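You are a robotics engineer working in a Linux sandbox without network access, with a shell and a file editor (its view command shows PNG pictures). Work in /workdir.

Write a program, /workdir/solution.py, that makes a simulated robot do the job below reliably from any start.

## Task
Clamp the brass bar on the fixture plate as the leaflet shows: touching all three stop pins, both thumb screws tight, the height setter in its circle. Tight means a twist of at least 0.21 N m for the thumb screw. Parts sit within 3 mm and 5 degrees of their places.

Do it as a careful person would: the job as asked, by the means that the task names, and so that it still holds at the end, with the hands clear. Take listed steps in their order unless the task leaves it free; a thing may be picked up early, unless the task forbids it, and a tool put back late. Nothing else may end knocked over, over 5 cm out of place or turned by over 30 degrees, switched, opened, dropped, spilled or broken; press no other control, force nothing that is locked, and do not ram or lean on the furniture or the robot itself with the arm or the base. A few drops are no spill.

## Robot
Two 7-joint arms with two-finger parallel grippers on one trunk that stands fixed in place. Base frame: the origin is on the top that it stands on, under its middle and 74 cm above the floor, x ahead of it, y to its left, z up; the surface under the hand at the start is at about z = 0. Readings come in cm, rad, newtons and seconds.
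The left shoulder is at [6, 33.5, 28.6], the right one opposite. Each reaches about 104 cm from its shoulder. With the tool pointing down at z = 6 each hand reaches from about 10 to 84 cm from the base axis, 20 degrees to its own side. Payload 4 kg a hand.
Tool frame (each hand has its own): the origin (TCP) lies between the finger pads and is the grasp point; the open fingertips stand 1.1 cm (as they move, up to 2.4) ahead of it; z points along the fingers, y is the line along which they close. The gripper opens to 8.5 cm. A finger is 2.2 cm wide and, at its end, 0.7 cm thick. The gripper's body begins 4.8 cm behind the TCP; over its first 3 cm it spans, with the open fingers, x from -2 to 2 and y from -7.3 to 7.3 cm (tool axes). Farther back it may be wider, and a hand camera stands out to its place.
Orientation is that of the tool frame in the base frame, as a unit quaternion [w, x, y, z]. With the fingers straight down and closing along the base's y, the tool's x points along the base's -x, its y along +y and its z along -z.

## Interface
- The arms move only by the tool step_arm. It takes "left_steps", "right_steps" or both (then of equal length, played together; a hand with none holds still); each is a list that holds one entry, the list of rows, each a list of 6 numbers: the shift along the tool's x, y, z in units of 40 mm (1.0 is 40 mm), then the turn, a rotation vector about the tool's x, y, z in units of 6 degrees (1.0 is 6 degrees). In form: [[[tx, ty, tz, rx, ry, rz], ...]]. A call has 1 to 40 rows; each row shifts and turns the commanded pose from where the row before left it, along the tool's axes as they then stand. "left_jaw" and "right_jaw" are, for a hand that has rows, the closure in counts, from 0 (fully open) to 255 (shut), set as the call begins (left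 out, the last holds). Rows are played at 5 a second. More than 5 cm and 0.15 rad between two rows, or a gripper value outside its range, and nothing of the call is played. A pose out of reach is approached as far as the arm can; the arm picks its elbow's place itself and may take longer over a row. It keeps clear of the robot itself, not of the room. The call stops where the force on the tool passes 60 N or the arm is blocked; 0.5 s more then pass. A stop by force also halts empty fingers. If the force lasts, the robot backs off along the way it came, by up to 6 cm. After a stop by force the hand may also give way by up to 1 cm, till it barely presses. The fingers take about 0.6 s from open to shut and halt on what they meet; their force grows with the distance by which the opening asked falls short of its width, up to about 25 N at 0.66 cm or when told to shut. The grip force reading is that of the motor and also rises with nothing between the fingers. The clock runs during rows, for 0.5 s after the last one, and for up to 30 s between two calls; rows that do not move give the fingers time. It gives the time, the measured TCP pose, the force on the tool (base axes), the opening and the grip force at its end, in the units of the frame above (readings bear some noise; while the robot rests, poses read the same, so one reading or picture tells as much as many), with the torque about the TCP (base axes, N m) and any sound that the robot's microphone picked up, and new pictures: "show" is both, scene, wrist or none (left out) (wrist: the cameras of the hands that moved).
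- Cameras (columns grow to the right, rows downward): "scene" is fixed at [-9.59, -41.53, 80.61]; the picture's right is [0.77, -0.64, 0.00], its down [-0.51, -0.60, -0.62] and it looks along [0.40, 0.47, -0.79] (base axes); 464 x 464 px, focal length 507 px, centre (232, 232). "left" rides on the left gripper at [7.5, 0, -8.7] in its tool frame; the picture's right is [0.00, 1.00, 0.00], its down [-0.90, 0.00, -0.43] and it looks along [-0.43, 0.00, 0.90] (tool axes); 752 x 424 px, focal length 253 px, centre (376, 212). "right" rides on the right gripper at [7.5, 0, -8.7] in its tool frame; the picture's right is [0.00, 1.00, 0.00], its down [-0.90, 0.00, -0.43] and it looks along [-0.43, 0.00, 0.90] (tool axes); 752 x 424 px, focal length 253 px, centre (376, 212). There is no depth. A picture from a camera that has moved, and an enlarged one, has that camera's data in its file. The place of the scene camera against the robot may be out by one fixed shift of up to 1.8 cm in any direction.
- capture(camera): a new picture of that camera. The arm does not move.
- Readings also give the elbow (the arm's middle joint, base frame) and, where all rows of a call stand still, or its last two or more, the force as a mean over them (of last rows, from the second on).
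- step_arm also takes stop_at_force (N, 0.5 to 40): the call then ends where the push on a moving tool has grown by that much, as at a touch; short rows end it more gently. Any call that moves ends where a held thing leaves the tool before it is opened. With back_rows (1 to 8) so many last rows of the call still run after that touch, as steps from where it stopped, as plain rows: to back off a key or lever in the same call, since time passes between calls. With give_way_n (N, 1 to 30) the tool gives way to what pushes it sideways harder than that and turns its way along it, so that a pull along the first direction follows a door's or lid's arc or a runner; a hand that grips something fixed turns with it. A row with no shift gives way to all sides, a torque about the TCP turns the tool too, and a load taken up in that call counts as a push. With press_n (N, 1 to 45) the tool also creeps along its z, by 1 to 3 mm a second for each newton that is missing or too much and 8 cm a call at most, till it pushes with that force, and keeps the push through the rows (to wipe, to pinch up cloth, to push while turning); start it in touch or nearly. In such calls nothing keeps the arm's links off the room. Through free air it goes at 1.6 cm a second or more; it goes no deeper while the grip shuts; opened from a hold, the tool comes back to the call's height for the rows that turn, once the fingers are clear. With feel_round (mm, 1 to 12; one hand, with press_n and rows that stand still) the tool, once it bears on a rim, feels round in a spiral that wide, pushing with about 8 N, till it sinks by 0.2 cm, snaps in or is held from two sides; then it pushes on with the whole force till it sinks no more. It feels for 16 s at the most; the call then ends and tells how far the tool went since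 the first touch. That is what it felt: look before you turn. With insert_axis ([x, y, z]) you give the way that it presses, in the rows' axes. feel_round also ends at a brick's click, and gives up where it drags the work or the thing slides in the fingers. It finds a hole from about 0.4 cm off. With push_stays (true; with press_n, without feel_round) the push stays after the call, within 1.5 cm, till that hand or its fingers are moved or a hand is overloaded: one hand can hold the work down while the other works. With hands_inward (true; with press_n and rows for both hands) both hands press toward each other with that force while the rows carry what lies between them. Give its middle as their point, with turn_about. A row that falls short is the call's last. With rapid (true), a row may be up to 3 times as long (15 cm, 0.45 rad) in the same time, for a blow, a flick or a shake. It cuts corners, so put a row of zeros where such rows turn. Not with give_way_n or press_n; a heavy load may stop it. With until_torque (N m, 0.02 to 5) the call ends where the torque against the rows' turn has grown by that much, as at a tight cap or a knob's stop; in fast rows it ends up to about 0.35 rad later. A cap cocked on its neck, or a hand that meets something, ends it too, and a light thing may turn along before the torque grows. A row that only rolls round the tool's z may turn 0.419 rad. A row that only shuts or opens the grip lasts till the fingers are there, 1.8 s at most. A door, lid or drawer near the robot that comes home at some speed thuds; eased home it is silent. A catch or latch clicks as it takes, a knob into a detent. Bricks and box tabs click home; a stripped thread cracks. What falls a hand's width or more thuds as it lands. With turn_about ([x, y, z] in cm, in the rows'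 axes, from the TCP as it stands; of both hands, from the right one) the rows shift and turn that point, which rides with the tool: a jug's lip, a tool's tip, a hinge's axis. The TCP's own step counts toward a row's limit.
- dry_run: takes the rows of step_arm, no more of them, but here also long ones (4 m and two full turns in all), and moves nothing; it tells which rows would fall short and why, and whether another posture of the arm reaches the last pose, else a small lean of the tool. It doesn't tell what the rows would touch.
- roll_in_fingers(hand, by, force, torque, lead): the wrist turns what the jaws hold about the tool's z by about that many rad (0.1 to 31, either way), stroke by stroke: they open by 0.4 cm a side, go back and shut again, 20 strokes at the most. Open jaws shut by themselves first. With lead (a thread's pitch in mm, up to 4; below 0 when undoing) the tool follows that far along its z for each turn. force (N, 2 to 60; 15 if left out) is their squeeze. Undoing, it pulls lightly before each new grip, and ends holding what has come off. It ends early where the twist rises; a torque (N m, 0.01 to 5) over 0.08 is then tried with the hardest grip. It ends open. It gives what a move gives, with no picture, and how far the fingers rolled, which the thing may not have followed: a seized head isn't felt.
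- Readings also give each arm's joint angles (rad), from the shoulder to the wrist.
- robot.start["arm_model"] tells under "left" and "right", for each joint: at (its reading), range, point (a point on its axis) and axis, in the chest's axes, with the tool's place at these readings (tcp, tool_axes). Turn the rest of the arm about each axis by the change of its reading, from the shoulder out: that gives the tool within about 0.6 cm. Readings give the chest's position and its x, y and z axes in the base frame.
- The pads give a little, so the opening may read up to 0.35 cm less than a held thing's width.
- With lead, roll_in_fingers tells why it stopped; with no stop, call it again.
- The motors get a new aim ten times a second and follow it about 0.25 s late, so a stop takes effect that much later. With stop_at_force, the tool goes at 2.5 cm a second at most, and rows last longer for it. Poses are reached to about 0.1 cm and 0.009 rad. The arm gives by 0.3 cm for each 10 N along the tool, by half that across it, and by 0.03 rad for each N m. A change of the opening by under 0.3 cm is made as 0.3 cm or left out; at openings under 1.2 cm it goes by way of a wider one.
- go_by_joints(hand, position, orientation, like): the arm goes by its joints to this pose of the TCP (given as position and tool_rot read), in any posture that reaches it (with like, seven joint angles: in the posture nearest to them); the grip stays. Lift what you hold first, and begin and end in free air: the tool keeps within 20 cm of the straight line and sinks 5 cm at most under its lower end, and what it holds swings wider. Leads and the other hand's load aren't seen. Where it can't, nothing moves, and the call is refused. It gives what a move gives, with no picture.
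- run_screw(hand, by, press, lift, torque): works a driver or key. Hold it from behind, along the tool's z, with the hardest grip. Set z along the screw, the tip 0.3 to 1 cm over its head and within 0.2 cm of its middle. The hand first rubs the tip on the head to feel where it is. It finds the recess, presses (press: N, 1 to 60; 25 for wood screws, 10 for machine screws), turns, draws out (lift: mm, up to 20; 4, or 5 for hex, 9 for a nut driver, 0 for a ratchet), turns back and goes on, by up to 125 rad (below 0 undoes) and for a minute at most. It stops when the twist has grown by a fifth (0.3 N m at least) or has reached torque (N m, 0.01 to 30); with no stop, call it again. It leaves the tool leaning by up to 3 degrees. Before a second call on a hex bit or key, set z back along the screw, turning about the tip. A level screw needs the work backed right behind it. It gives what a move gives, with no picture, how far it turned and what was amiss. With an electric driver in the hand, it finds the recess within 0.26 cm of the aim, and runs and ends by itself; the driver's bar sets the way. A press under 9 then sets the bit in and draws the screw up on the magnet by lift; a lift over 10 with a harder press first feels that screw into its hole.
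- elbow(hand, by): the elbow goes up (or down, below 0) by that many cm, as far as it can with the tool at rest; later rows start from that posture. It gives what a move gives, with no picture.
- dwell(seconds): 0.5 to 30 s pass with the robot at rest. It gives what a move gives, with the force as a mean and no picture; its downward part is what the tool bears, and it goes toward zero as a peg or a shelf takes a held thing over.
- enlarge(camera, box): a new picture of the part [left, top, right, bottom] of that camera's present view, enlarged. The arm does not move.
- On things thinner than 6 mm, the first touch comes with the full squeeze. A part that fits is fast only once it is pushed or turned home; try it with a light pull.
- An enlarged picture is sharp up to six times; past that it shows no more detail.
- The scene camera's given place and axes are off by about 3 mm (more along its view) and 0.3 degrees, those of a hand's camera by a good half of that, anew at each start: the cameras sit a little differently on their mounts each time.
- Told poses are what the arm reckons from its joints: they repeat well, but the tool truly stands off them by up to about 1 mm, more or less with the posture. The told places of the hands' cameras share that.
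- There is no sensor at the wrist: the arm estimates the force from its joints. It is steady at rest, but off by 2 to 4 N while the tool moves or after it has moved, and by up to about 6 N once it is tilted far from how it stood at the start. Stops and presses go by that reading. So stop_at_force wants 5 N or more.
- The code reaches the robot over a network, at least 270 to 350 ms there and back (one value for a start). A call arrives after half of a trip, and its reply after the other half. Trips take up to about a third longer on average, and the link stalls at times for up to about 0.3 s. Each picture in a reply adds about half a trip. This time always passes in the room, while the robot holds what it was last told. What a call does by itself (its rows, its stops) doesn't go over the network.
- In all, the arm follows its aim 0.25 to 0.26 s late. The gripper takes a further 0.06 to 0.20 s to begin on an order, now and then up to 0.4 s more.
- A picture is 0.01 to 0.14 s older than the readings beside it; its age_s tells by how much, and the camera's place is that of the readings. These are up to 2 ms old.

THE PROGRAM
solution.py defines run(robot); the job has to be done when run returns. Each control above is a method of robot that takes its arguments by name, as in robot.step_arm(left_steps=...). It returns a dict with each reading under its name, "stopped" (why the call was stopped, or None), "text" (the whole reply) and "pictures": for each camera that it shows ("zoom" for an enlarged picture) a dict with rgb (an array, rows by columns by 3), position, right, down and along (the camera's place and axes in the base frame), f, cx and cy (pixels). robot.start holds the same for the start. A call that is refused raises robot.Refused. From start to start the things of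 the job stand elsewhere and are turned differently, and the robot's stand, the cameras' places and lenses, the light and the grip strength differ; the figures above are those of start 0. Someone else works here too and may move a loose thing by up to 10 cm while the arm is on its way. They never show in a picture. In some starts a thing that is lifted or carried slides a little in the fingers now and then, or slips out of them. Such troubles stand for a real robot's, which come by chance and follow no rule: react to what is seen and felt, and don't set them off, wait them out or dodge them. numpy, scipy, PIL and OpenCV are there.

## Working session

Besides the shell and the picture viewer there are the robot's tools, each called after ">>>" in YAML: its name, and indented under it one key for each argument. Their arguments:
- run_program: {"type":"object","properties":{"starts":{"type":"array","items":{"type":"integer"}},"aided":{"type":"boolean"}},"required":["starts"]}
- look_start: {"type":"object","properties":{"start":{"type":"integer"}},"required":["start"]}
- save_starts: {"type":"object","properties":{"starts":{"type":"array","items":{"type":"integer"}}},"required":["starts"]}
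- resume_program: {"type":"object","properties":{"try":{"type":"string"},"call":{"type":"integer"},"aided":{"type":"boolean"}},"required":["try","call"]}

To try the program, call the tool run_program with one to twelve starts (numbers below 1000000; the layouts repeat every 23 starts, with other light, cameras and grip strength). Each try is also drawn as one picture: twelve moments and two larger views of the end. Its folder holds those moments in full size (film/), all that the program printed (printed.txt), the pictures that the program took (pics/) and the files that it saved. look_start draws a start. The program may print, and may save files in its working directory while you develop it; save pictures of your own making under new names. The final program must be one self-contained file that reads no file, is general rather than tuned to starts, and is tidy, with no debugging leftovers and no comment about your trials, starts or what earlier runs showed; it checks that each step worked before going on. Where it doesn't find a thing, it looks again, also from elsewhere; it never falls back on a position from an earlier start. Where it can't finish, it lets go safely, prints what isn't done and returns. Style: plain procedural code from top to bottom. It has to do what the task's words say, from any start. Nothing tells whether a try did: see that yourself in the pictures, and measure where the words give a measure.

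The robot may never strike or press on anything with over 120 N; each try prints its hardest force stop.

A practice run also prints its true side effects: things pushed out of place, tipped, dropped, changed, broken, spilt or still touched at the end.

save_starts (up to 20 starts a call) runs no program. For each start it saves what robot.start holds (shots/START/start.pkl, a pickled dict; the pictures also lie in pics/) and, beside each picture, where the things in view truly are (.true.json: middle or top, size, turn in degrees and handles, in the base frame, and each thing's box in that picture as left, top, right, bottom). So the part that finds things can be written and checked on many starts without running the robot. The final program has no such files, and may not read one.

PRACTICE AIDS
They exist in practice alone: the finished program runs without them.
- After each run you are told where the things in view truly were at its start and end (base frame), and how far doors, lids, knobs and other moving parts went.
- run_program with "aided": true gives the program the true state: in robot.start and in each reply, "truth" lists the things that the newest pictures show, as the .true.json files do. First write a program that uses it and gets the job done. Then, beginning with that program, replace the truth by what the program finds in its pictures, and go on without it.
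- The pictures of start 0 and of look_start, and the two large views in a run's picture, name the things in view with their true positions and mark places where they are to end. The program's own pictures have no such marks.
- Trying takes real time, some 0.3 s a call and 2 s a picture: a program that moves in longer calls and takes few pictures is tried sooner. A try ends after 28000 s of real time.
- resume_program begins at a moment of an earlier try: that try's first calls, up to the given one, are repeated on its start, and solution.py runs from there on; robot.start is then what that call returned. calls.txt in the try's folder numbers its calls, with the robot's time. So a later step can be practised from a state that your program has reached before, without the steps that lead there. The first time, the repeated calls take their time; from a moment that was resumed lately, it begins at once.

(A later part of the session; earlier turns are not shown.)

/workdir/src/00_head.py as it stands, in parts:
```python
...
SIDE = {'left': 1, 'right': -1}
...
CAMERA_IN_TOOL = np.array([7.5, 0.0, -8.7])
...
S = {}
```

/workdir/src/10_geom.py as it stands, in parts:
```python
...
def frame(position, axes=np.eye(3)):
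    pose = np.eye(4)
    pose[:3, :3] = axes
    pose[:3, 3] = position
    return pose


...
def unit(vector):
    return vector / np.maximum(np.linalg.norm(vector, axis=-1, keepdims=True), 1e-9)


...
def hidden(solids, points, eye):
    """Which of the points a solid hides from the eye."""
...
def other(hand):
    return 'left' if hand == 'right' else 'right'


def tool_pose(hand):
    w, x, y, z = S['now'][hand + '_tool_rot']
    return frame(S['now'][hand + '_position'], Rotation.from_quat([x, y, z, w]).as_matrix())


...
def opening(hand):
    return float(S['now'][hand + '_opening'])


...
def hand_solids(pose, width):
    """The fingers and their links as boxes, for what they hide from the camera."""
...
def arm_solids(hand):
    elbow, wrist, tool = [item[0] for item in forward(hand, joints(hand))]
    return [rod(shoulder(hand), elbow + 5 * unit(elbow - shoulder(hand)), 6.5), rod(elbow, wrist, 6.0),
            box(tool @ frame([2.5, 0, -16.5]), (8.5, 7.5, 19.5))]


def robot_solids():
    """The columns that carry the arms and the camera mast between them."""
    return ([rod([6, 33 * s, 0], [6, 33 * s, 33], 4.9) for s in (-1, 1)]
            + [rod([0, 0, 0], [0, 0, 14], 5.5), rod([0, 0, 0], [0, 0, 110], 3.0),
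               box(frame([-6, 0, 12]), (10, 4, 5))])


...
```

>>> run_program:
  starts: [0,1,2,3,4,5,6,7,8,9,10,11]
  aided: true

```text
start 0: the program ran to its end; ended at 103 s after 31 calls; force stops 0; side effects: none; picture: runs/014_start0/film.png
truly, at the start (base frame, cm): rest button middle [18.8, 21.4, 1.1], turned 131.0 degrees; stop pin middle [15.9, 7.4, 1.8], turned 129.0 degrees; rest button middle [35.8, 4.4, 0.7], turned 79.0 degrees; stop pin middle [35.9, 14.6, 1.8], turned 34.0 degrees; rest button middle [40.9, 9.9, 1.1], turned 30.0 degrees; stop pin middle [40.0, 16.9, 1.8], turned 1.0 degrees; brass bar middle [22.3, -18.2, 0.6], turned -97.0 degrees; heel post middle [32.2, 18.6, 2.1], turned -118.0 degrees; clamp strap middle [12.5, 1.1, 0.6], turned 44.0 degrees; heel post middle [35.8, 0.5, 2.1], turned 142.0 degrees; clamp strap middle [38.2, -18.5, 0.6], turned 23.0 degrees; height setter middle [8.5, -21.8, 1.0], turned 27.0 degrees; thumb screw middle [37.6, -6.1, 1.6], turned 140.0 degrees; thumb screw middle [8.3, -9.8, 1.6], turned 72.0 degrees; clamping leaflet middle [55.9, 6.6, 13.3], turned -96.0 degrees
truly, at the end (base frame, cm): rest button middle [18.8, 21.4, 1.1], turned 131.0 degrees; stop pin middle [15.9, 7.4, 1.8], turned 129.0 degrees; rest button middle [35.8, 4.4, 0.7], turned 79.0 degrees; stop pin middle [35.9, 14.6, 1.8], turned 34.0 degrees; rest button middle [40.9, 9.9, 1.1], turned 30.0 degrees; stop pin middle [40.0, 16.9, 1.8], turned 1.0 degrees; brass bar middle [22.3, -18.2, 0.6], turned -97.0 degrees; heel post middle [32.2, 18.6, 2.1], turned -118.0 degrees; clamp strap middle [12.5, 1.1, 0.6], turned 44.0 degrees; heel post middle [35.8, 0.5, 2.1], turned 142.0 degrees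; clamp strap middle [38.2, -18.5, 0.6], turned 23.0 degrees; height setter middle [8.5, -21.8, 1.0], turned 27.0 degrees; thumb screw middle [37.6, -6.1, 1.6], turned 140.0 degrees; thumb screw middle [8.3, -9.8, 1.6], turned 72.0 degrees; speed knob middle [34.5, 63.5, 0.9], turned -90.0 degrees; cover middle [24.0, 66.5, 0.8], turned -90.0 degrees

start 1: the program ran to its end; ended at 102 s after 32 calls; force stops 0; side effects: none; picture: runs/014_start1/film.png
truly, at the start (base frame, cm): rest button middle [19.9, 25.7, 1.1], turned -179.0 degrees; stop pin middle [17.0, 11.5, 1.8], turned 163.0 degrees; rest button middle [19.1, 4.9, 1.1], turned -20.0 degrees; stop pin middle [42.3, 13.9, 1.8], turned -101.0 degrees; rest button middle [46.6, 9.7, 1.1], turned -127.0 degrees; stop pin middle [20.4, 14.8, 1.8], turned 28.0 degrees; brass bar middle [7.8, -19.3, 0.6], turned 147.0 degrees; heel post middle [27.5, 29.2, 3.1], turned 179.0 degrees; clamp strap middle [39.5, -44.2, 0.6], turned -102.0 degrees; heel post middle [47.4, 15.1, 2.1], turned 139.0 degrees; clamp strap middle [25.0, -20.0, 0.6], turned 173.0 degrees; height setter middle [41.5, -10.6, 1.0], turned -142.0 degrees; thumb screw middle [39.3, -21.6, 1.6], turned -44.0 degrees; thumb screw middle [28.2, -27.9, 1.6], turned -112.0 degrees; clamping leaflet middle [61.5, 1.3, 13.3], turned -92.0 degrees; speed knob middle [39.5, 58.5, 0.9], turned -90.0 degrees
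truly, at the end (base frame, cm): rest button middle [19.9, 25.7, 1.1], turned -179.0 degrees; stop pin middle [17.0, 11.5, 1.8], turned 163.0 degrees; rest button middle [19.1, 4.9, 1.1], turned -20.0 degrees; stop pin middle [42.3, 13.9, 1.8], turned -101.0 degrees; rest button middle [46.6, 9.7, 1.1], turned -127.0 degrees; stop pin middle [20.4, 14.8, 1.8], turned 28.0 degrees; brass bar middle [7.8, -19.3, 0.6], turned 147.0 degrees; heel post middle [27.5, 29.2, 3.1], turned 179.0 degrees; clamp strap middle [39.5, -44.2, 0.6], turned -102.0 degrees; heel post middle [47.4, 15.1, 2.1], turned 139.0 degrees; clamp strap middle [25.0, -20.0, 0.6], turned 173.0 degrees; height setter middle [41.5, -10.6, 1.0], turned -142.0 degrees; thumb screw middle [39.3, -21.6, 1.6], turned -44.0 degrees; thumb screw middle [28.2, -27.9, 1.6], turned -112.0 degrees; speed knob middle [39.5, 58.5, 0.9], turned -90.0 degrees; cover middle [29.0, 61.5, 0.8], turned -90.0 degrees

start 2: the program ran to its end; ended at 103 s after 31 calls; force stops 0; side effects: none; picture: runs/014_start2/film.png
truly, at the start (base frame, cm): rest button middle [43.4, -0.7, 1.1], turned 74.0 degrees; stop pin middle [45.7, 20.0, 1.8], turned -165.0 degrees; rest button middle [40.7, 2.9, 1.1], turned -16.0 degrees; rest button middle [44.9, 23.3, 1.1], turned 23.0 degrees; stop pin middle [26.3, -15.1, 1.8], turned 33.0 degrees; brass bar middle [26.1, -45.7, 0.6], turned 14.0 degrees; heel post middle [41.8, 9.2, 2.1], turned -100.0 degrees; clamp strap middle [26.3, -34.2, 0.6], turned 42.0 degrees; heel post middle [37.1, 38.3, 2.1], turned 148.0 degrees; clamp strap middle [14.7, -9.9, 0.6], turned 136.0 degrees; height setter middle [55.9, -15.4, 1.0], turned 175.0 degrees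; thumb screw middle [32.6, -21.8, 1.6], turned 146.0 degrees; thumb screw middle [38.2, -40.1, 1.6], turned 132.0 degrees; clamping leaflet middle [58.5, 10.0, 13.3], turned -90.0 degrees
truly, at the end (base frame, cm): rest button middle [43.4, -0.7, 1.1], turned 74.0 degrees; stop pin middle [45.7, 20.0, 1.8], turned -165.0 degrees; rest button middle [40.7, 2.9, 1.1], turned -16.0 degrees; stop pin middle [20.8, 2.7, 1.8], turned 19.0 degrees; rest button middle [44.9, 23.3, 1.1], turned 23.0 degrees; stop pin middle [26.3, -15.1, 1.8], turned 33.0 degrees; brass bar middle [26.1, -45.7, 0.6], turned 14.0 degrees; heel post middle [41.8, 9.2, 2.1], turned -100.0 degrees; clamp strap middle [26.3, -34.2, 0.6], turned 42.0 degrees; heel post middle [37.1, 38.3, 2.1], turned 148.0 degrees; clamp strap middle [14.7, -9.9, 0.6], turned 136.0 degrees; thumb screw middle [32.6, -21.8, 1.6], turned 146.0 degrees; thumb screw middle [38.2, -40.1, 1.6], turned 132.0 degrees; speed knob middle [39.5, 58.5, 0.9], turned -90.0 degrees; cover middle [29.0, 61.5, 0.8], turned -90.0 degrees; fan middle [39.5, 67.0, 1.4], turned -90.0 degrees

start 3: the program ran to its end; ended at 117 s after 31 calls; force stops 0; side effects: none; picture: runs/014_start3/film.png
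truly, at the start (base frame, cm): rest button middle [42.8, 16.4, 1.1], turned -124.0 degrees; stop pin middle [20.3, 10.8, 1.8], turned 101.0 degrees; rest button middle [20.1, 41.6, 1.1], turned -176.0 degrees; stop pin middle [42.9, 46.7, 1.8], turned -136.0 degrees; rest button middle [9.7, 26.3, 1.1], turned 60.0 degrees; stop pin middle [37.5, 25.4, 1.8], turned 146.0 degrees; brass bar middle [13.4, 9.3, 0.6], turned -78.0 degrees; heel post middle [21.5, 24.4, 2.1], turned 85.0 degrees; clamp strap middle [54.9, -16.1, 0.6], turned 0.0 degrees; heel post middle [42.4, 40.6, 2.1], turned -59.0 degrees; clamp strap middle [42.0, -12.2, 0.6], turned 174.0 degrees; height setter middle [16.2, -7.6, 1.0], turned -179.0 degrees; thumb screw middle [31.2, -12.8, 1.6], turned -64.0 degrees; thumb screw middle [14.7, -16.7, 1.6], turned -40.0 degrees; clamping leaflet middle [59.2, 11.7, 13.3], turned -90.0 degrees; speed knob middle [39.5, 68.5, 0.9], turned -90.0 degrees
truly, at the end (base frame, cm): rest button middle [42.8, 16.4, 1.1], turned -124.0 degrees; stop pin middle [20.3, 10.8, 1.8], turned 101.0 degrees; rest button middle [20.1, 41.6, 1.1], turned -176.0 degrees; stop pin middle [42.9, 46.7, 1.8], turned -136.0 degrees; rest button middle [9.7, 26.3, 1.1], turned 60.0 degrees; stop pin middle [37.5, 25.4, 1.8], turned 146.0 degrees; brass bar middle [13.4, 9.3, 0.6], turned -78.0 degrees; heel post middle [21.5, 24.4, 2.1], turned 85.0 degrees; clamp strap middle [54.9, -16.1, 0.6], turned 0.0 degrees; heel post middle [42.4, 40.6, 2.1], turned -59.0 degrees; clamp strap middle [42.0, -12.2, 0.6], turned 174.0 degrees; height setter middle [16.2, -7.6, 1.0], turned -179.0 degrees; thumb screw middle [31.2, -12.8, 1.6], turned -64.0 degrees; thumb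 screw middle [14.7, -16.7, 1.6], turned -40.0 degrees; speed knob middle [39.5, 68.5, 0.9], turned -90.0 degrees; cover middle [29.0, 71.5, 0.8], turned -90.0 degrees

start 4: the program ran to its end; ended at 104 s after 32 calls; force stops 0; side effects: none; picture: runs/014_start4/film.png
truly, at the start (base frame, cm): rest button middle [19.3, 9.5, 1.1], turned -41.0 degrees; rest button middle [46.4, 18.3, 1.1], turned 72.0 degrees; stop pin middle [22.0, 40.0, 1.8], turned 97.0 degrees; rest button middle [47.0, 24.0, 1.1], turned -78.0 degrees; stop pin middle [26.4, 15.6, 1.8], turned 169.0 degrees; brass bar middle [16.7, -26.9, 0.6], turned 91.0 degrees; heel post middle [33.1, 18.8, 3.1], turned -61.0 degrees; clamp strap middle [44.3, 5.9, 0.6], turned 72.0 degrees; heel post middle [21.5, 23.7, 2.1], turned 21.0 degrees; clamp strap middle [40.4, -44.1, 0.6], turned 117.0 degrees; height setter middle [41.3, -24.8, 1.0], turned 116.0 degrees; thumb screw middle [23.0, -41.7, 1.6], turned -73.0 degrees; thumb screw middle [40.4, -13.0, 1.1], turned 13.0 degrees; clamping leaflet middle [59.6, -4.6, 13.3], turned -91.0 degrees; speed knob middle [39.5, 58.5, 0.9], turned -90.0 degrees
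truly, at the end (base frame, cm): rest button middle [19.3, 9.5, 1.1], turned -41.0 degrees; stop pin middle [21.6, 27.9, 1.8], turned -57.0 degrees; stop pin middle [22.0, 40.0, 1.8], turned 97.0 degrees; rest button middle [47.0, 24.0, 1.1], turned -78.0 degrees; stop pin middle [26.4, 15.6, 1.8], turned 169.0 degrees; brass bar middle [16.7, -26.9, 0.6], turned 91.0 degrees; heel post middle [33.1, 18.8, 3.1], turned -61.0 degrees; heel post middle [21.5, 23.7, 2.1], turned 21.0 degrees; clamp strap middle [40.4, -44.1, 0.6], turned 117.0 degrees; thumb screw middle [23.0, -41.7, 1.6], turned -73.0 degrees; speed knob middle [39.5, 58.5, 0.9], turned -90.0 degrees; cover middle [29.0, 61.5, 0.8], turned -90.0 degrees; fan middle [39.5, 67.0, 1.4], turned -90.0 degrees

start 5: the program ran to its end; ended at 104 s after 32 calls; force stops 0; side effects: none; picture: runs/014_start5/film.png
truly, at the start (base frame, cm): rest button middle [26.7, 43.2, 1.1], turned -134.0 degrees; stop pin middle [25.1, 47.1, 1.8], turned -138.0 degrees; rest button middle [18.9, 16.0, 1.1], turned -128.0 degrees; stop pin middle [40.3, 44.5, 0.6], turned 0.0 degrees; rest button middle [44.8, 34.6, 1.1], turned 24.0 degrees; stop pin middle [45.3, 27.8, 1.8], turned 50.0 degrees; brass bar middle [42.3, -35.9, 0.6], turned -164.0 degrees; heel post middle [43.8, 19.3, 2.1], turned 67.0 degrees; clamp strap middle [51.6, -21.6, 0.6], turned 162.0 degrees; heel post middle [43.7, 15.3, 2.1], turned 58.0 degrees; clamp strap middle [31.8, -12.6, 0.6], turned -91.0 degrees; height setter middle [25.7, -24.5, 1.0], turned -40.0 degrees; thumb screw middle [16.1, -26.9, 1.6], turned 79.0 degrees; thumb screw middle [42.7, 9.3, 1.6], turned -39.0 degrees; clamping leaflet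 middle [59.0, 11.7, 13.3], turned -88.0 degrees
truly, at the end (base frame, cm): rest button middle [26.7, 43.2, 1.1], turned -134.0 degrees; stop pin middle [25.1, 47.1, 1.8], turned -138.0 degrees; rest button middle [18.9, 16.0, 1.1], turned -128.0 degrees; stop pin middle [40.3, 44.5, 0.6], turned 0.0 degrees; rest button middle [44.8, 34.6, 1.1], turned 24.0 degrees; stop pin middle [45.3, 27.8, 1.8], turned 50.0 degrees; brass bar middle [42.3, -35.9, 0.6], turned -164.0 degrees; clamp strap middle [51.6, -21.6, 0.6], turned 162.0 degrees; clamp strap middle [31.8, -12.6, 0.6], turned -91.0 degrees; height setter middle [25.7, -24.5, 1.0], turned -40.0 degrees; thumb screw middle [16.1, -26.9, 1.6], turned 79.0 degrees; speed knob middle [39.5, 68.5, 0.9], turned -90.0 degrees; cover middle [29.0, 71.5, 0.8], turned -90.0 degrees; fan middle [39.5, 77.0, 1.4], turned -90.0 degrees

start 6: the program ran to its end; ended at 104 s after 32 calls; force stops 0; side effects: none; picture: runs/014_start6/film.png
truly, at the start (base frame, cm): rest button middle [16.0, 5.3, 1.1], turned 169.0 degrees; stop pin middle [48.3, 23.4, 1.8], turned 90.0 degrees; rest button middle [28.3, 36.4, 1.1], turned -40.0 degrees; stop pin middle [57.2, 23.2, 1.8], turned -28.0 degrees; rest button middle [15.9, 29.3, 1.1], turned -114.0 degrees; stop pin middle [41.7, 17.8, 1.8], turned 61.0 degrees; brass bar middle [29.6, -22.7, 0.6], turned -89.0 degrees; heel post middle [34.4, 35.8, 2.1], turned 55.0 degrees; clamp strap middle [38.3, -25.5, 0.6], turned -112.0 degrees; heel post middle [12.7, 21.2, 2.1], turned -166.0 degrees; clamp strap middle [17.1, -4.3, 0.6], turned 147.0 degrees; height setter middle [11.2, -26.2, 1.0], turned 19.0 degrees; thumb screw middle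 [5.3, -18.2, 1.6], turned -7.0 degrees; thumb screw middle [40.2, -42.3, 1.6], turned -171.0 degrees; clamping leaflet middle [56.1, -6.5, 13.3], turned -92.0 degrees
truly, at the end (base frame, cm): rest button middle [16.0, 5.3, 1.1], turned 169.0 degrees; stop pin middle [48.3, 23.4, 1.8], turned 90.0 degrees; rest button middle [28.3, 36.4, 1.1], turned -40.0 degrees; stop pin middle [57.2, 23.2, 1.8], turned -28.0 degrees; rest button middle [15.9, 29.3, 1.1], turned -114.0 degrees; stop pin middle [41.7, 17.8, 1.8], turned 61.0 degrees; brass bar middle [29.6, -22.7, 0.6], turned -89.0 degrees; heel post middle [34.4, 35.8, 2.1], turned 55.0 degrees; clamp strap middle [38.3, -25.5, 0.6], turned -112.0 degrees; heel post middle [12.7, 21.2, 2.1], turned -166.0 degrees; clamp strap middle [17.1, -4.3, 0.6], turned 147.0 degrees; height setter middle [11.2, -26.2, 1.0], turned 19.0 degrees; thumb screw middle [5.3, -18.2, 1.6], turned -7.0 degrees; thumb screw middle [40.2, -42.3, 1.6], turned -171.0 degrees; speed knob middle [39.5, 58.5, 0.9], turned -90.0 degrees; cover middle [29.0, 61.5, 0.8], turned -90.0 degrees

start 7: the program ran to its end; ended at 98 s after 31 calls; force stops 0; side effects: none; picture: runs/014_start7/film.png
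truly, at the start (base frame, cm): rest button middle [45.7, 16.4, 1.1], turned 110.0 degrees; stop pin middle [5.1, 9.4, 1.8], turned 60.0 degrees; rest button middle [14.7, 9.8, 1.1], turned 143.0 degrees; stop pin middle [21.8, 8.5, 0.6], turned -66.0 degrees; rest button middle [20.4, -0.6, 1.1], turned -111.0 degrees; stop pin middle [50.1, 25.9, 1.8], turned 167.0 degrees; brass bar middle [30.1, -52.8, 0.6], turned -3.0 degrees; heel post middle [33.6, 4.5, 2.1], turned 36.0 degrees; clamp strap middle [27.4, -29.2, 0.6], turned -17.0 degrees; heel post middle [12.3, 19.3, 2.1], turned 116.0 degrees; clamp strap middle [44.8, -31.5, 0.6], turned 59.0 degrees; height setter middle [14.3, -36.3, 1.0], turned -40.0 degrees; thumb screw middle [47.8, -44.6, 1.6], turned -37.0 degrees; thumb screw middle [37.6, -35.8, 1.6], turned -95.0 degrees; clamping leaflet middle [61.5, -10.2, 13.3], turned -86.0 degrees
truly, at the end (base frame, cm): rest button middle [45.7, 16.4, 1.1], turned 110.0 degrees; stop pin middle [5.1, 9.4, 1.8], turned 60.0 degrees; rest button middle [14.7, 9.8, 1.1], turned 143.0 degrees; stop pin middle [21.8, 8.5, 0.6], turned -66.0 degrees; rest button middle [20.4, -0.6, 1.1], turned -111.0 degrees; stop pin middle [50.1, 25.9, 1.8], turned 167.0 degrees; brass bar middle [30.1, -52.8, 0.6], turned -3.0 degrees; heel post middle [33.6, 4.5, 2.1], turned 36.0 degrees; clamp strap middle [27.4, -29.2, 0.6], turned -17.0 degrees; heel post middle [12.3, 19.3, 2.1], turned 116.0 degrees; clamp strap middle [44.8, -31.5, 0.6], turned 59.0 degrees; height setter middle [14.3, -36.3, 1.0], turned -40.0 degrees; thumb screw middle [47.8, -44.6, 1.6], turned -37.0 degrees; thumb screw middle [37.6, -35.8, 1.6], turned -95.0 degrees; cover middle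 [29.0, 51.5, 0.8], turned -90.0 degrees; speed knob middle [39.5, 48.5, 0.9], turned -90.0 degrees

start 8: the program ran to its end; ended at 107 s after 33 calls; force stops 0; side effects: none; picture: runs/014_start8/film.png
truly, at the start (base frame, cm): rest button middle [9.4, 17.7, 1.1], turned -45.0 degrees; stop pin middle [10.1, 9.8, 1.8], turned -126.0 degrees; rest button middle [13.7, -2.0, 1.1], turned -177.0 degrees; stop pin middle [47.1, 15.1, 1.8], turned 150.0 degrees; rest button middle [19.0, -12.1, 1.1], turned 119.0 degrees; stop pin middle [16.6, 24.6, 1.8], turned 172.0 degrees; brass bar middle [22.7, -46.3, 0.6], turned -79.0 degrees; heel post middle [49.2, 0.9, 2.1], turned 155.0 degrees; clamp strap middle [48.3, -49.9, 0.6], turned -82.0 degrees; heel post middle [49.2, 10.7, 2.1], turned -30.0 degrees; clamp strap middle [42.3, -24.6, 0.6], turned -122.0 degrees; height setter middle [12.3, -10.1, 1.0], turned 112.0 degrees; thumb screw middle [17.1, -33.1, 1.6], turned -73.0 degrees; thumb screw middle [32.4, -32.4, 1.6], turned 13.0 degrees; clamping leaflet middle [62.2, -16.3, 13.3], turned -91.0 degrees
truly, at the end (base frame, cm): rest button middle [9.4, 17.7, 1.1], turned -45.0 degrees; stop pin middle [10.1, 9.8, 1.8], turned -126.0 degrees; rest button middle [13.7, -2.0, 1.1], turned -177.0 degrees; stop pin middle [47.1, 15.1, 1.8], turned 150.0 degrees; rest button middle [19.0, -12.1, 1.1], turned 119.0 degrees; stop pin middle [16.6, 24.6, 1.8], turned 172.0 degrees; brass bar middle [22.7, -46.3, 0.6], turned -79.0 degrees; heel post middle [49.2, 0.9, 2.1], turned 155.0 degrees; clamp strap middle [48.3, -49.9, 0.6], turned -82.0 degrees; heel post middle [49.2, 10.7, 2.1], turned -30.0 degrees; clamp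 strap middle [42.3, -24.6, 0.6], turned -122.0 degrees; height setter middle [12.3, -10.1, 1.0], turned 112.0 degrees; thumb screw middle [17.1, -33.1, 1.6], turned -73.0 degrees; thumb screw middle [32.4, -32.4, 1.6], turned 13.0 degrees; cover middle [29.0, 51.5, 0.8], turned -90.0 degrees; speed knob middle [39.5, 48.5, 0.9], turned -90.0 degrees

start 9: the program ran to its end; ended at 101 s after 31 calls; force stops 0; side effects: none; picture: runs/014_start9/film.png
truly, at the start (base frame, cm): rest button middle [27.5, 5.3, 1.1], turned -118.0 degrees; stop pin middle [41.6, 15.3, 1.8], turned 89.0 degrees; rest button middle [37.5, -10.0, 1.1], turned -62.0 degrees; stop pin middle [34.0, 1.9, 1.8], turned -130.0 degrees; rest button middle [31.4, -18.8, 1.1], turned 168.0 degrees; stop pin middle [9.2, -19.2, 1.8], turned 48.0 degrees; brass bar middle [17.7, -30.8, 0.6], turned -172.0 degrees; heel post middle [24.2, -14.0, 2.9], turned 40.0 degrees; clamp strap middle [-4.4, -42.6, 0.6], turned -86.0 degrees; heel post middle [23.0, 24.7, 2.1], turned -123.0 degrees; clamp strap middle [34.9, -24.5, 0.6], turned -19.0 degrees; height setter middle [33.5, -50.6, 1.0], turned 30.0 degrees; thumb screw middle [8.6, -13.6, 1.6], turned 5.0 degrees; clamping leaflet middle [52.0, -9.5, 13.3], turned -93.0 degrees
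truly, at the end (base frame, cm): rest button middle [27.5, 5.3, 1.1], turned -118.0 degrees; stop pin middle [41.6, 15.3, 1.8], turned 89.0 degrees; rest button middle [37.5, -10.0, 1.1], turned -62.0 degrees; stop pin middle [34.0, 1.9, 1.8], turned -130.0 degrees; rest button middle [31.4, -18.8, 1.1], turned 168.0 degrees; stop pin middle [9.2, -19.2, 1.8], turned 48.0 degrees; brass bar middle [17.7, -30.8, 0.6], turned -172.0 degrees; heel post middle [24.2, -14.0, 2.9], turned 40.0 degrees; clamp strap middle [-4.4, -42.6, 0.6], turned -86.0 degrees; heel post middle [23.0, 24.7, 2.1], turned -123.0 degrees; clamp strap middle [34.9, -24.5, 0.6], turned -19.0 degrees; height setter middle [33.5, -50.6, 1.0], turned 30.0 degrees; thumb screw middle [8.6, -13.6, 1.6], turned 5.0 degrees; thumb screw middle [21.7, -53.6, 1.6], turned -46.0 degrees; speed knob middle [29.5, 48.5, 0.9], turned -90.0 degrees; fan middle [29.5, 57.0, 1.4], turned -90.0 degrees

start 10: the program ran to its end; ended at 104 s after 32 calls; force stops 0; side effects: none; picture: runs/014_start10/film.png
truly, at the start (base frame, cm): rest button middle [12.5, 15.3, 1.1], turned 157.0 degrees; stop pin middle [39.8, 13.2, 0.6], turned -103.0 degrees; rest button middle [26.7, 43.2, 1.1], turned 30.0 degrees; stop pin middle [40.8, 21.8, 1.8], turned -28.0 degrees; rest button middle [20.3, 2.4, 1.1], turned -159.0 degrees; stop pin middle [44.6, 17.0, 0.6], turned 115.0 degrees; brass bar middle [19.6, -23.0, 0.6], turned -151.0 degrees; heel post middle [32.6, 50.6, 2.1], turned -82.0 degrees; clamp strap middle [17.3, -4.8, 0.6], turned -32.0 degrees; heel post middle [20.4, 18.6, 2.1], turned -2.0 degrees; clamp strap middle [34.1, -32.5, 0.6], turned -156.0 degrees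; height setter middle [29.8, -16.7, 1.0], turned 126.0 degrees; thumb screw middle [39.8, -3.3, 1.6], turned -124.0 degrees; thumb screw middle [44.6, -16.4, 1.6], turned -104.0 degrees; clamping leaflet middle [56.7, 11.7, 13.3], turned -91.0 degrees
truly, at the end (base frame, cm): rest button middle [12.5, 15.3, 1.1], turned 157.0 degrees; stop pin middle [39.8, 13.2, 0.6], turned -103.0 degrees; rest button middle [26.7, 43.2, 1.1], turned 30.0 degrees; stop pin middle [40.8, 21.8, 1.8], turned -28.0 degrees; rest button middle [20.3, 2.4, 1.1], turned -159.0 degrees; stop pin middle [44.6, 17.0, 0.6], turned 115.0 degrees; brass bar middle [19.6, -23.0, 0.6], turned -151.0 degrees; heel post middle [32.6, 50.6, 2.1], turned -82.0 degrees; clamp strap middle [17.3, -4.8, 0.6], turned -32.0 degrees; heel post middle [20.4, 18.6, 2.1], turned -2.0 degrees; clamp strap middle [34.1, -32.5, 0.6], turned -156.0 degrees; height setter middle [29.8, -16.7, 1.0], turned 126.0 degrees; thumb screw middle [39.8, -3.3, 1.6], turned -124.0 degrees; thumb screw middle [44.6, -16.4, 1.6], turned -104.0 degrees; speed knob middle [39.5, 68.5, 0.9], turned -90.0 degrees; cover middle [29.0, 71.5, 0.8], turned -90.0 degrees

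start 11: the program ran to its end; ended at 102 s after 30 calls; force stops 0; side effects: none; picture: runs/014_start11/film.png
truly, at the start (base frame, cm): rest button middle [38.8, 7.1, 1.1], turned -26.0 degrees; stop pin middle [43.1, 14.1, 1.8], turned 75.0 degrees; rest button middle [3.4, 19.8, 1.1], turned 127.0 degrees; stop pin middle [39.7, 28.0, 1.8], turned 179.0 degrees; rest button middle [14.6, 14.0, 1.1], turned -124.0 degrees; stop pin middle [15.0, 5.9, 1.8], turned -86.0 degrees; brass bar middle [12.6, -22.4, 0.6], turned -97.0 degrees; heel post middle [25.0, 14.8, 2.1], turned 158.0 degrees; clamp strap middle [41.6, -45.0, 0.6], turned -122.0 degrees; heel post middle [10.2, -2.8, 2.1], turned -26.0 degrees; clamp strap middle [41.6, -2.3, 0.6], turned -78.0 degrees; height setter middle [38.1, -25.8, 1.0], turned -92.0 degrees; thumb screw middle [15.6, -36.2, 1.6], turned -159.0 degrees; thumb screw middle [21.5, -27.5, 1.6], turned -102.0 degrees; clamping leaflet middle [56.8, -8.7, 13.3], turned -88.0 degrees
truly, at the end (base frame, cm): rest button middle [3.4, 19.8, 1.1], turned 127.0 degrees; stop pin middle [39.7, 28.0, 1.8], turned 179.0 degrees; rest button middle [14.6, 14.0, 1.1], turned -124.0 degrees; stop pin middle [15.0, 5.9, 1.8], turned -86.0 degrees; brass bar middle [12.6, -22.4, 0.6], turned -97.0 degrees; heel post middle [25.0, 14.8, 2.1], turned 158.0 degrees; clamp strap middle [41.6, -45.0, 0.6], turned -122.0 degrees; heel post middle [10.2, -2.8, 2.1], turned -26.0 degrees; clamp strap middle [41.6, -2.3, 0.6], turned -78.0 degrees; height setter middle [38.1, -25.8, 1.0], turned -92.0 degrees; thumb screw middle [15.6, -36.2, 1.6], turned -159.0 degrees; thumb screw middle [21.5, -27.5, 1.6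], turned -102.0 degrees; speed knob middle [34.5, 58.5, 0.9], turned -90.0 degrees; cover middle [24.0, 61.5, 0.8], turned -90.0 degrees; fan middle [34.5, 67.0, 1.4], turned -90.0 degrees; clamping leaflet middle [56.8, -8.7, 13.3], turned -88.0 degrees
```

```bash
cd /workdir; cat > tools/ld.py <<'E'
import pickle, glob, numpy as np, cv2, sys
def load(s):
    d = sorted(glob.glob(f'/workdir/runs/01[34]_start{s}/log.pkl'))[-1]
    start, log = pickle.load(open(d,'rb'))
    truth={}
    for r in [start]+[r for h,r in log]:
        for t in r.get('truth',[]): truth[(t['name'],tuple(t['centre']))]=t
    return start, log, list(truth.values())
def project(pic,P):
    d=np.asarray(P,float)-pic['position']; z=d@pic['along']
    return np.stack([pic['cx']+pic['f']*(d@pic['right'])/z, pic['cy']+pic['f']*(d@pic['down'])/z],-1), z
def src(*names):
    g={}
    fs=sorted(glob.glob('/workdir/src/*.py'))
    for f in fs: exec(compile(open(f).read(),f,'exec'),g)
    return g
E
cat > /tmp/t.py <<'E'
import sys; sys.path.insert(0,'/workdir/tools')
from ld import *
globals().update(src())
st,log,truth=load(9)
ims=[]
for h,r in [log[i] for i in (0,1,5,6,8,12)]:
    S['now']=r; pic=r['pictures'][h]
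    v,u=np.mgrid[0:424:2,0:752:2]
    d=(np.array(pic['along'])+((u[...,None]-pic['cx'])*np.array(pic['right'])+(v[...,None]-pic['cy'])*np.array(pic['down']))/pic['f']).reshape(-1,3)
    eye=np.array(pic['position'])
    m=hidden(hand_solids(tool_pose(h),opening(h))+robot_solids()+arm_solids(other(h)),eye+200*d,eye).reshape(u.shape)
    m=cv2.resize(m.astype(np.uint8),(752,424),interpolation=0)
    im=np.clip(pic['rgb']*1.4,0,255).astype(np.uint8)
    cs,_=cv2.findContours(m,cv2.RETR_LIST,cv2.CHAIN_APPROX_NONE); cv2.drawContours(im,cs,-1,(255,0,255),1)
    ims.append(im)
cv2.imwrite('/workdir/view/a.png',np.vstack([np.hstack(ims[i:i+2]) for i in range(0,6,2)])[...,::-1])
E
python3 /tmp/t.py
```

```text
(no output)
```

View /workdir/view/a.png

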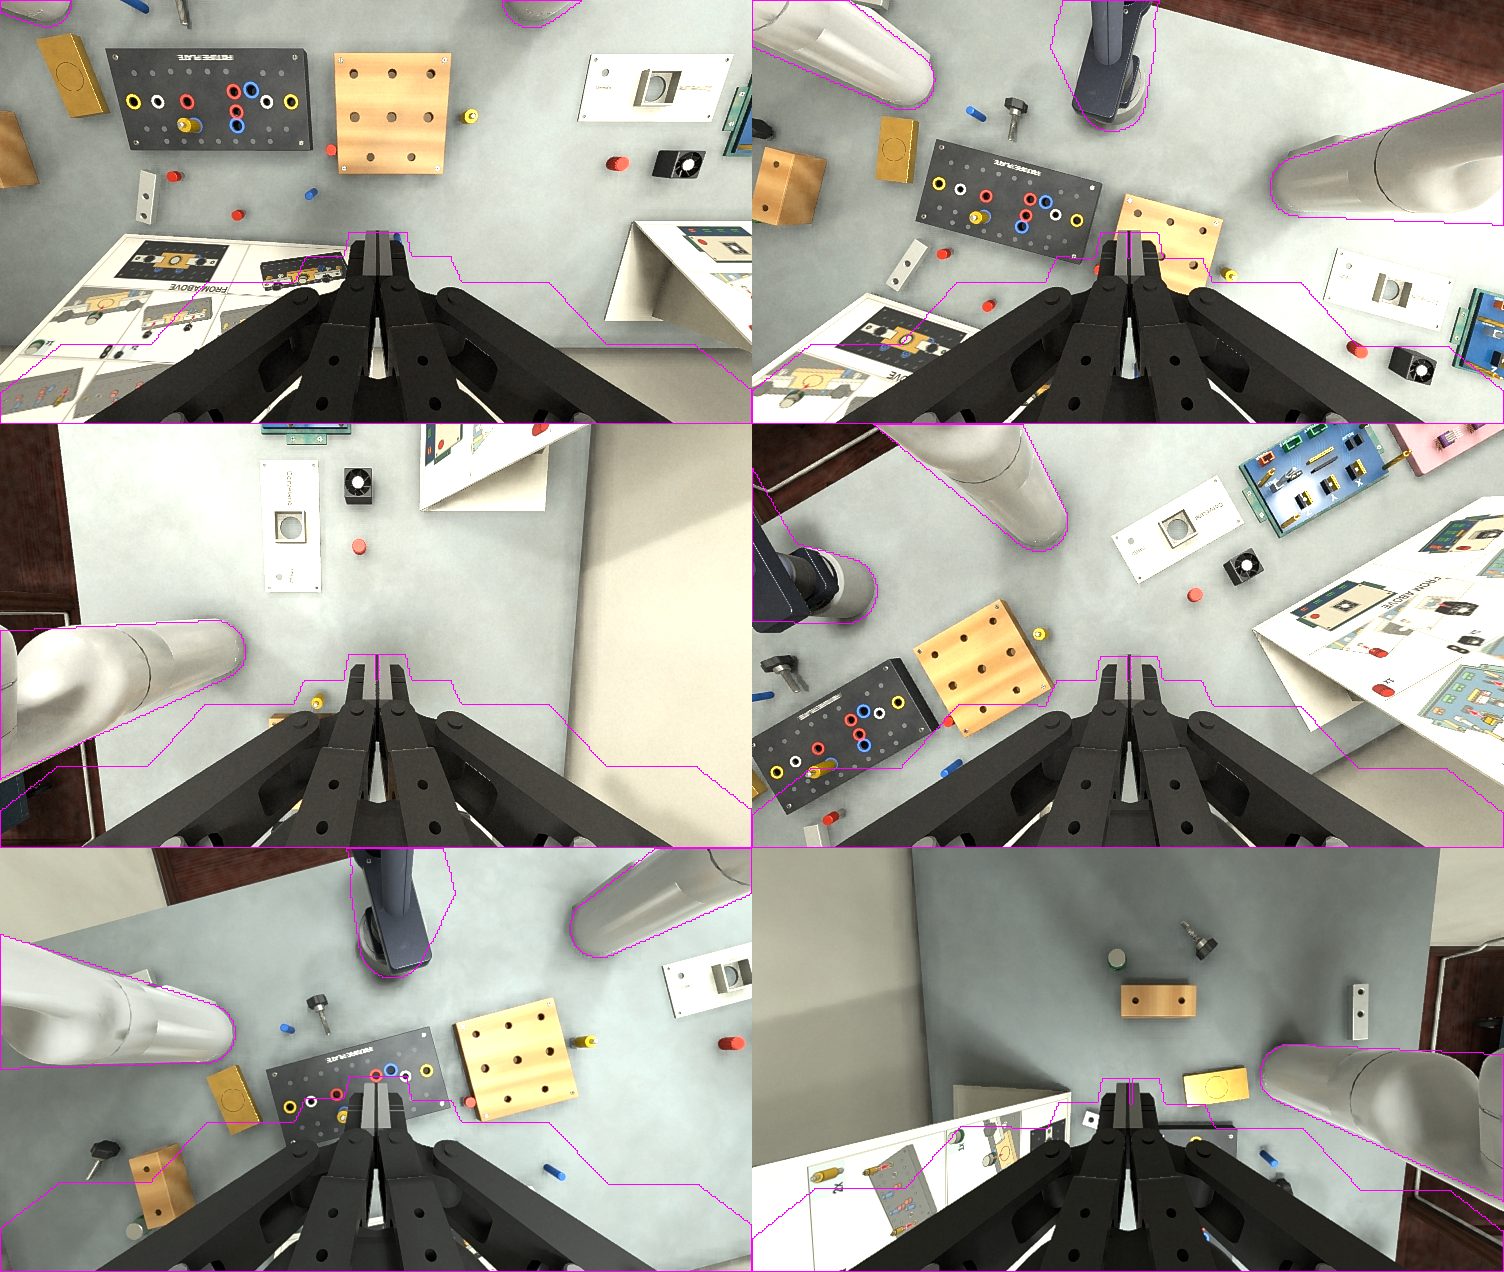

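```bash
cd /workdir; cat > /tmp/t.py <<'E'
import sys; sys.path.insert(0,'/workdir/tools')
from ld import *
globals().update(src())
import collections
D=collections.defaultdict(list)
for s in range(23):
    st,log,truth=load(s)
    wb={}
    for hand in SIDE:
        px=np.concatenate([r['pictures'][h]['rgb'][:230:4,150:600:4].reshape(-1,3) for h,r in log if h==hand]).astype(float)
        L=np.log(px+6); ch=L-L[:,1:2]
        m=np.median(ch,0)
        for i in range(3):
            k=np.abs(ch-m).max(1)<0.06; m=np.median(ch[k],0)
        wb[hand]=m+np.median(L[k,1])
    print(s,[np.exp(wb[h]).round() for h in SIDE],end=' ')
    if s%2: print()
    for h,r in log:
        S['now']=r; pic=r['pictures'][h]; eye=np.array(pic['position'])
        sol=hand_solids(tool_pose(h),opening(h))+robot_solids()
        L=np.log(pic['rgb']+6.)-wb[h]
        for t in truth:
            k=t['name'].split()[-1]; c=np.array(t['centre'],float)
            a=np.radians(t['yaw']); e=np.array([np.cos(a),np.sin(a),0])
            if k=='button':
                if t['tilt']>5: continue
                c[2]+=0.8
            elif k=='post': c=c+[0,0,.2]+0.6*unit((eye-c)*[1,1,0])*(t['tilt']<5)
            elif k=='screw':
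                if t['tilt']<85: continue
                c=c-2.4*e
            elif k=='strap': c=c+[0,0,.6]+1.7*e
            elif k=='bar': c=c+[0,0,.6]+3*e
            elif k=='setter': c=c+[0,0,-.6]+1.4*unit((eye-c)*[1,1,0])
            elif k not in('pin',): continue
            uv,z=project(pic,c)
            if z<5 or not(3<uv[0]<748 and 3<uv[1]<420) or hidden(sol,c[None],eye)[0]: continue
            l=L[int(uv[1]),int(uv[0])]
            D[k].append((l[0]-l[1],l[2]-l[1],l.mean()))
print()
for k,v in D.items():
    v=np.array(v); print(k,len(v))
    for i,n in enumerate(['R-G','B-G','I']): print('   ',n,np.percentile(v[:,i],[2,10,25,50,75,90,98]).round(2))
E
python3 /tmp/t.py
```

```text
0 [array([126., 131., 124.]), array([94., 97., 93.])] 1 [array([134., 132., 123.]), array([106., 101.,  93.])] 
2 [array([141., 138., 131.]), array([111., 114., 113.])] 3 [array([136., 137., 131.]), array([102., 103.,  99.])] 
4 [array([144., 147., 135.]), array([116., 123., 117.])] 5 [array([112., 114., 111.]), array([90., 97., 98.])] 
6 [array([154., 157., 152.]), array([101.,  99.,  93.])] 7 [array([132., 133., 127.]), array([100., 101.,  97.])] 
8 [array([131., 131., 126.]), array([108., 110., 107.])] 9 [array([157., 160., 151.]), array([117., 123., 117.])] 
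10 [array([147., 150., 145.]), array([116., 117., 112.])] 11 [array([117., 123., 114.]), array([107., 107.,  99.])] 
12 [array([130., 125., 115.]), array([99., 97., 88.])] 13 [array([122., 120., 110.]), array([107., 104.,  95.])] 
14 [array([113., 119., 119.]), array([111., 113., 110.])] 15 [array([141., 140., 135.]), array([117., 117., 114.])] 
16 [array([145., 143., 138.]), array([128., 128., 124.])] 17 [array([115., 120., 120.]), array([98., 97., 92.])] 
18 [array([150., 147., 135.]), array([108., 108., 102.])] 19 [array([136., 134., 124.]), array([97., 95., 86.])] 
20 [array([118., 114., 108.]), array([104., 107., 104.])] 21 [array([156., 158., 149.]), array([133., 134., 125.])] 
22 [array([112., 119., 118.]), array([80., 84., 83.])] 
button 445
    R-G [0.7  0.88 1.   1.07 1.15 1.22 1.28]
    B-G [-0.37 -0.3  -0.24 -0.19 -0.16 -0.13 -0.1 ]
    I [-0.87 -0.69 -0.5  -0.19 -0.01  0.15  0.29]
pin 480
    R-G [-0.76 -0.63 -0.58 -0.51 -0.44 -0.36 -0.19]
    B-G [0.25 0.43 0.49 0.53 0.56 0.58 0.62]
    I [-1.28 -1.03 -0.9  -0.76 -0.47  0.    0.3 ]
bar 166
    R-G [0.02 0.23 0.26 0.28 0.29 0.29 0.3 ]
    B-G [-0.78 -0.73 -0.71 -0.69 -0.66 -0.62 -0.27]
    I [-0.64 -0.58 -0.51 -0.37 -0.08  0.34  0.79]
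post 328
    R-G [0.1  0.16 0.2  0.23 0.25 0.29 0.44]
    B-G [-2.51 -2.11 -1.67 -1.4  -1.07 -0.78 -0.51]
    I [-1.5  -1.21 -0.96 -0.75 -0.51  0.14  0.35]
strap 313
    R-G [0.   0.02 0.02 0.03 0.04 0.05 0.06]
    B-G [-0.08 -0.05 -0.04 -0.03 -0.01  0.02  0.06]
    I [-0.22 -0.09  0.01  0.16  0.53  0.79  0.94]
setter 167
    R-G [-0.98 -0.84 -0.66 -0.44 -0.23 -0.06  0.04]
    B-G [-0.58 -0.5  -0.43 -0.32 -0.18 -0.09 -0.02]
    I [-1.59 -1.23 -1.06 -0.76 -0.55 -0.32  0.05]
screw 298
    R-G [-0.04  0.    0.02  0.03  0.05  0.06  0.1 ]
    B-G [-0.1  -0.05 -0.02  0.    0.02  0.03  0.06]
    I [-1.76 -1.48 -1.25 -0.96 -0.72 -0.51 -0.24]
```

```bash
cd /workdir; cat > src/30_see.py <<'E'
# ---------------------------------------------------------------- pictures

def nominal_mount():
    """The hand camera in the tool frame: x to the picture's right, y down it, z along the view."""
    return frame(CAMERA_IN_TOOL, np.array([[0, -0.9026, -0.4305], [1, 0, 0], [0, -0.4305, 0.9026]]))


def camera(view):
    return view['tool'] @ S['mount'][view['hand']]


def as_view(hand, picture):
    tool = tool_pose(hand)
    return {'hand': hand, 'tool': tool, 'rgb': np.ascontiguousarray(picture['rgb'], np.uint8),
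            'f': float(picture['f']), 'centre': np.array([picture['cx'], picture['cy']], float),
            'screens': hand_solids(tool, opening(hand)) + arm_solids(other(hand))}


def wide_view(hand):
    return as_view(hand, S['robot'].capture(camera=hand)['pictures'][hand])


def close_view(hand, points):
    """An enlarged picture that takes in these points."""
    lens = S['robot'].start['pictures'][hand]
    height, width = np.shape(lens['rgb'])[:2]
    spots = pixels(as_view(hand, lens), np.array(points, float))
    size = np.clip(np.ptp(spots, axis=0) / [width, height], 0.25, 1).max() * np.array([width, height])
    corner = np.clip((spots.min(0) + spots.max(0) - size) / 2, 0, [width, height] - size)
    reply = S['robot'].enlarge(camera=hand, box=[int(v) for v in (*corner, *(corner + size))])
    return as_view(hand, reply['pictures']['zoom'])


def pixels(view, points):
    pose = camera(view)
    local = (points - pose[:3, 3]) @ pose[:3, :3]
    return view['centre'] + view['f'] * local[..., :2] / np.maximum(local[..., 2:], 0.01)


def in_picture(view, spots, border=2):
    return ((spots > border) & (spots < np.array(view['rgb'].shape[1::-1]) - border)).all(-1)


def shades(view, spots):
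    """Log colours at a grid of picture spots, the bench top being neutral."""
    spots = np.clip(spots - 0.5, -5, 5000).astype(np.float32)
    colours = cv2.remap(view['rgb'], spots, None, cv2.INTER_LINEAR, borderMode=cv2.BORDER_REPLICATE)
    return np.log(colours + np.float32(6)) - S['white'][view['hand']]


def balance_white(hand, views):
    """The commonest colour in a hand's pictures is that of the bench top."""
    colours = np.concatenate([view['rgb'][:230:4, 150:600:4].reshape(-1, 3)
                              for view in views if view['hand'] == hand])
    colours = np.log(colours + 6.0)
    tints = colours - colours[:, 1:2]
    common = np.median(tints, 0)
    for _ in range(3):
        alike = np.abs(tints - common).max(1) < 0.06
        common = np.median(tints[alike], 0)
    S['white'][hand] = (common + np.median(colours[alike, 1])).astype(np.float32)


def ramp(value, low, high):
    return np.clip((value - low) / (high - low), 0, 1)


def likeness(colour, shade):
    """From 0 to 1, how much log colours look like the named colour."""
    warm, cold = shade[..., 0] - shade[..., 1], shade[..., 2] - shade[..., 1]
    if colour == 'red':
        return ramp(warm, 0.4, 0.75)
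    if colour == 'blue':
        return ramp(cold - warm, 0.25, 0.65)
    if colour == 'yellow':
        return ramp(-cold - warm, 0.17, 0.34) * ramp(warm, -0.05, 0.05)
    if colour == 'green':
        return ramp(-warm, 0.06, 0.25) * ramp(-cold, 0.0, 0.12)
    if colour == 'wood':
        return ramp(warm, 0.1, 0.18) * ramp(-cold, 0.15, 0.25) * ramp(-cold - warm, 0.3, 0.2)
    neutral = ramp(np.maximum(np.abs(warm), np.abs(cold)), 0.3, 0.15)
    return neutral * ramp(shade[..., 1], -0.35, -0.75) if colour == 'black' else neutral


def map_grid(low, high, cell):
    return np.stack(np.meshgrid(*[np.arange(a, b, cell) for a, b in zip(low, high)], indexing='ij'), -1)


def tall_solids():
    return robot_solids() + S['fixed'].get('leaflet', []) + S['fixed'].get('walls', [])


def overhead(views, grid, height, feature):
    """Lay each picture on a level plane and average a feature of it over the pictures."""
    points = np.dstack([grid, np.full(grid.shape[:2], height)])
    coarse = points[::3, ::3]
    total, count = 0, np.zeros(grid.shape[:2], np.float32)
    for view in views:
        spots = pixels(view, points)
        seen = in_picture(view, spots[::3, ::3], 4)
        if not seen.any():
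            continue
        seen[seen] = ~hidden(view['screens'] + tall_solids(), coarse[seen], camera(view)[:3, 3])
        seen = ndimage.binary_erosion(seen, border_value=1).repeat(3, 0).repeat(3, 1)
        seen = seen[:grid.shape[0], :grid.shape[1]]
        total = total + np.atleast_3d(feature(shades(view, spots))) * seen[..., None]
        count += seen
    return total / np.maximum(count, 1)[..., None], count


E
sed -i 's/box(frame(\[-6, 0, 12\]), (10, 4, 5))/box(frame([-2, 0, 13]), (9, 3.5, 4))/' src/10_geom.py
cat >> tools/ld.py <<'E'
def setup(g,s):
    S=g['S']; S.clear(); st,log,truth=load(s)
    S.update(now=st,parts=[],held=None,fixed={},white={},mount={h:g['nominal_mount']() for h in g['SIDE']})
    views=[]
    for h,r in log:
        S['now']=r; views.append(g['as_view'](h,r['pictures'][h]))
    for h in g['SIDE']: g['balance_white'](h,views)
    return views,truth
def show(ims,cols,name='a'):
    ims=[np.ascontiguousarray(i) for i in ims]
    while len(ims)%cols: ims.append(ims[0]*0)
    cv2.imwrite(f'/workdir/view/{name}.png',np.vstack([np.hstack(ims[i:i+cols]) for i in range(0,len(ims),cols)])[...,::-1])
def u8(a): 
    a=np.clip(np.nan_to_num(a)*255,0,255).astype(np.uint8)[::-1,::-1]
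    return a if a.ndim==3 and a.shape[2]==3 else np.dstack([a]*3)
E
cat > /tmp/t.py <<'E'
import sys,time; sys.path.insert(0,'/workdir/tools')
from ld import *
g=src(); globals().update(g)
ims=[]
for s in (12,14,20):
    views,truth=setup(g,s)
    grid=map_grid((-15,-85),(85,70),0.25)
    t=time.time()
    m,c=overhead(views,grid,0,lambda x:x); print(time.time()-t)
    ims.append(u8(np.exp(m)*0.5))
    ims.append(u8(np.dstack([.5+3*(m[...,0]-m[...,2]),c/10,.5+0*c])))
show(ims,2)
E
python3 /tmp/t.py
```

```text
0.7248880863189697
0.6961183547973633
0.6513550281524658
```

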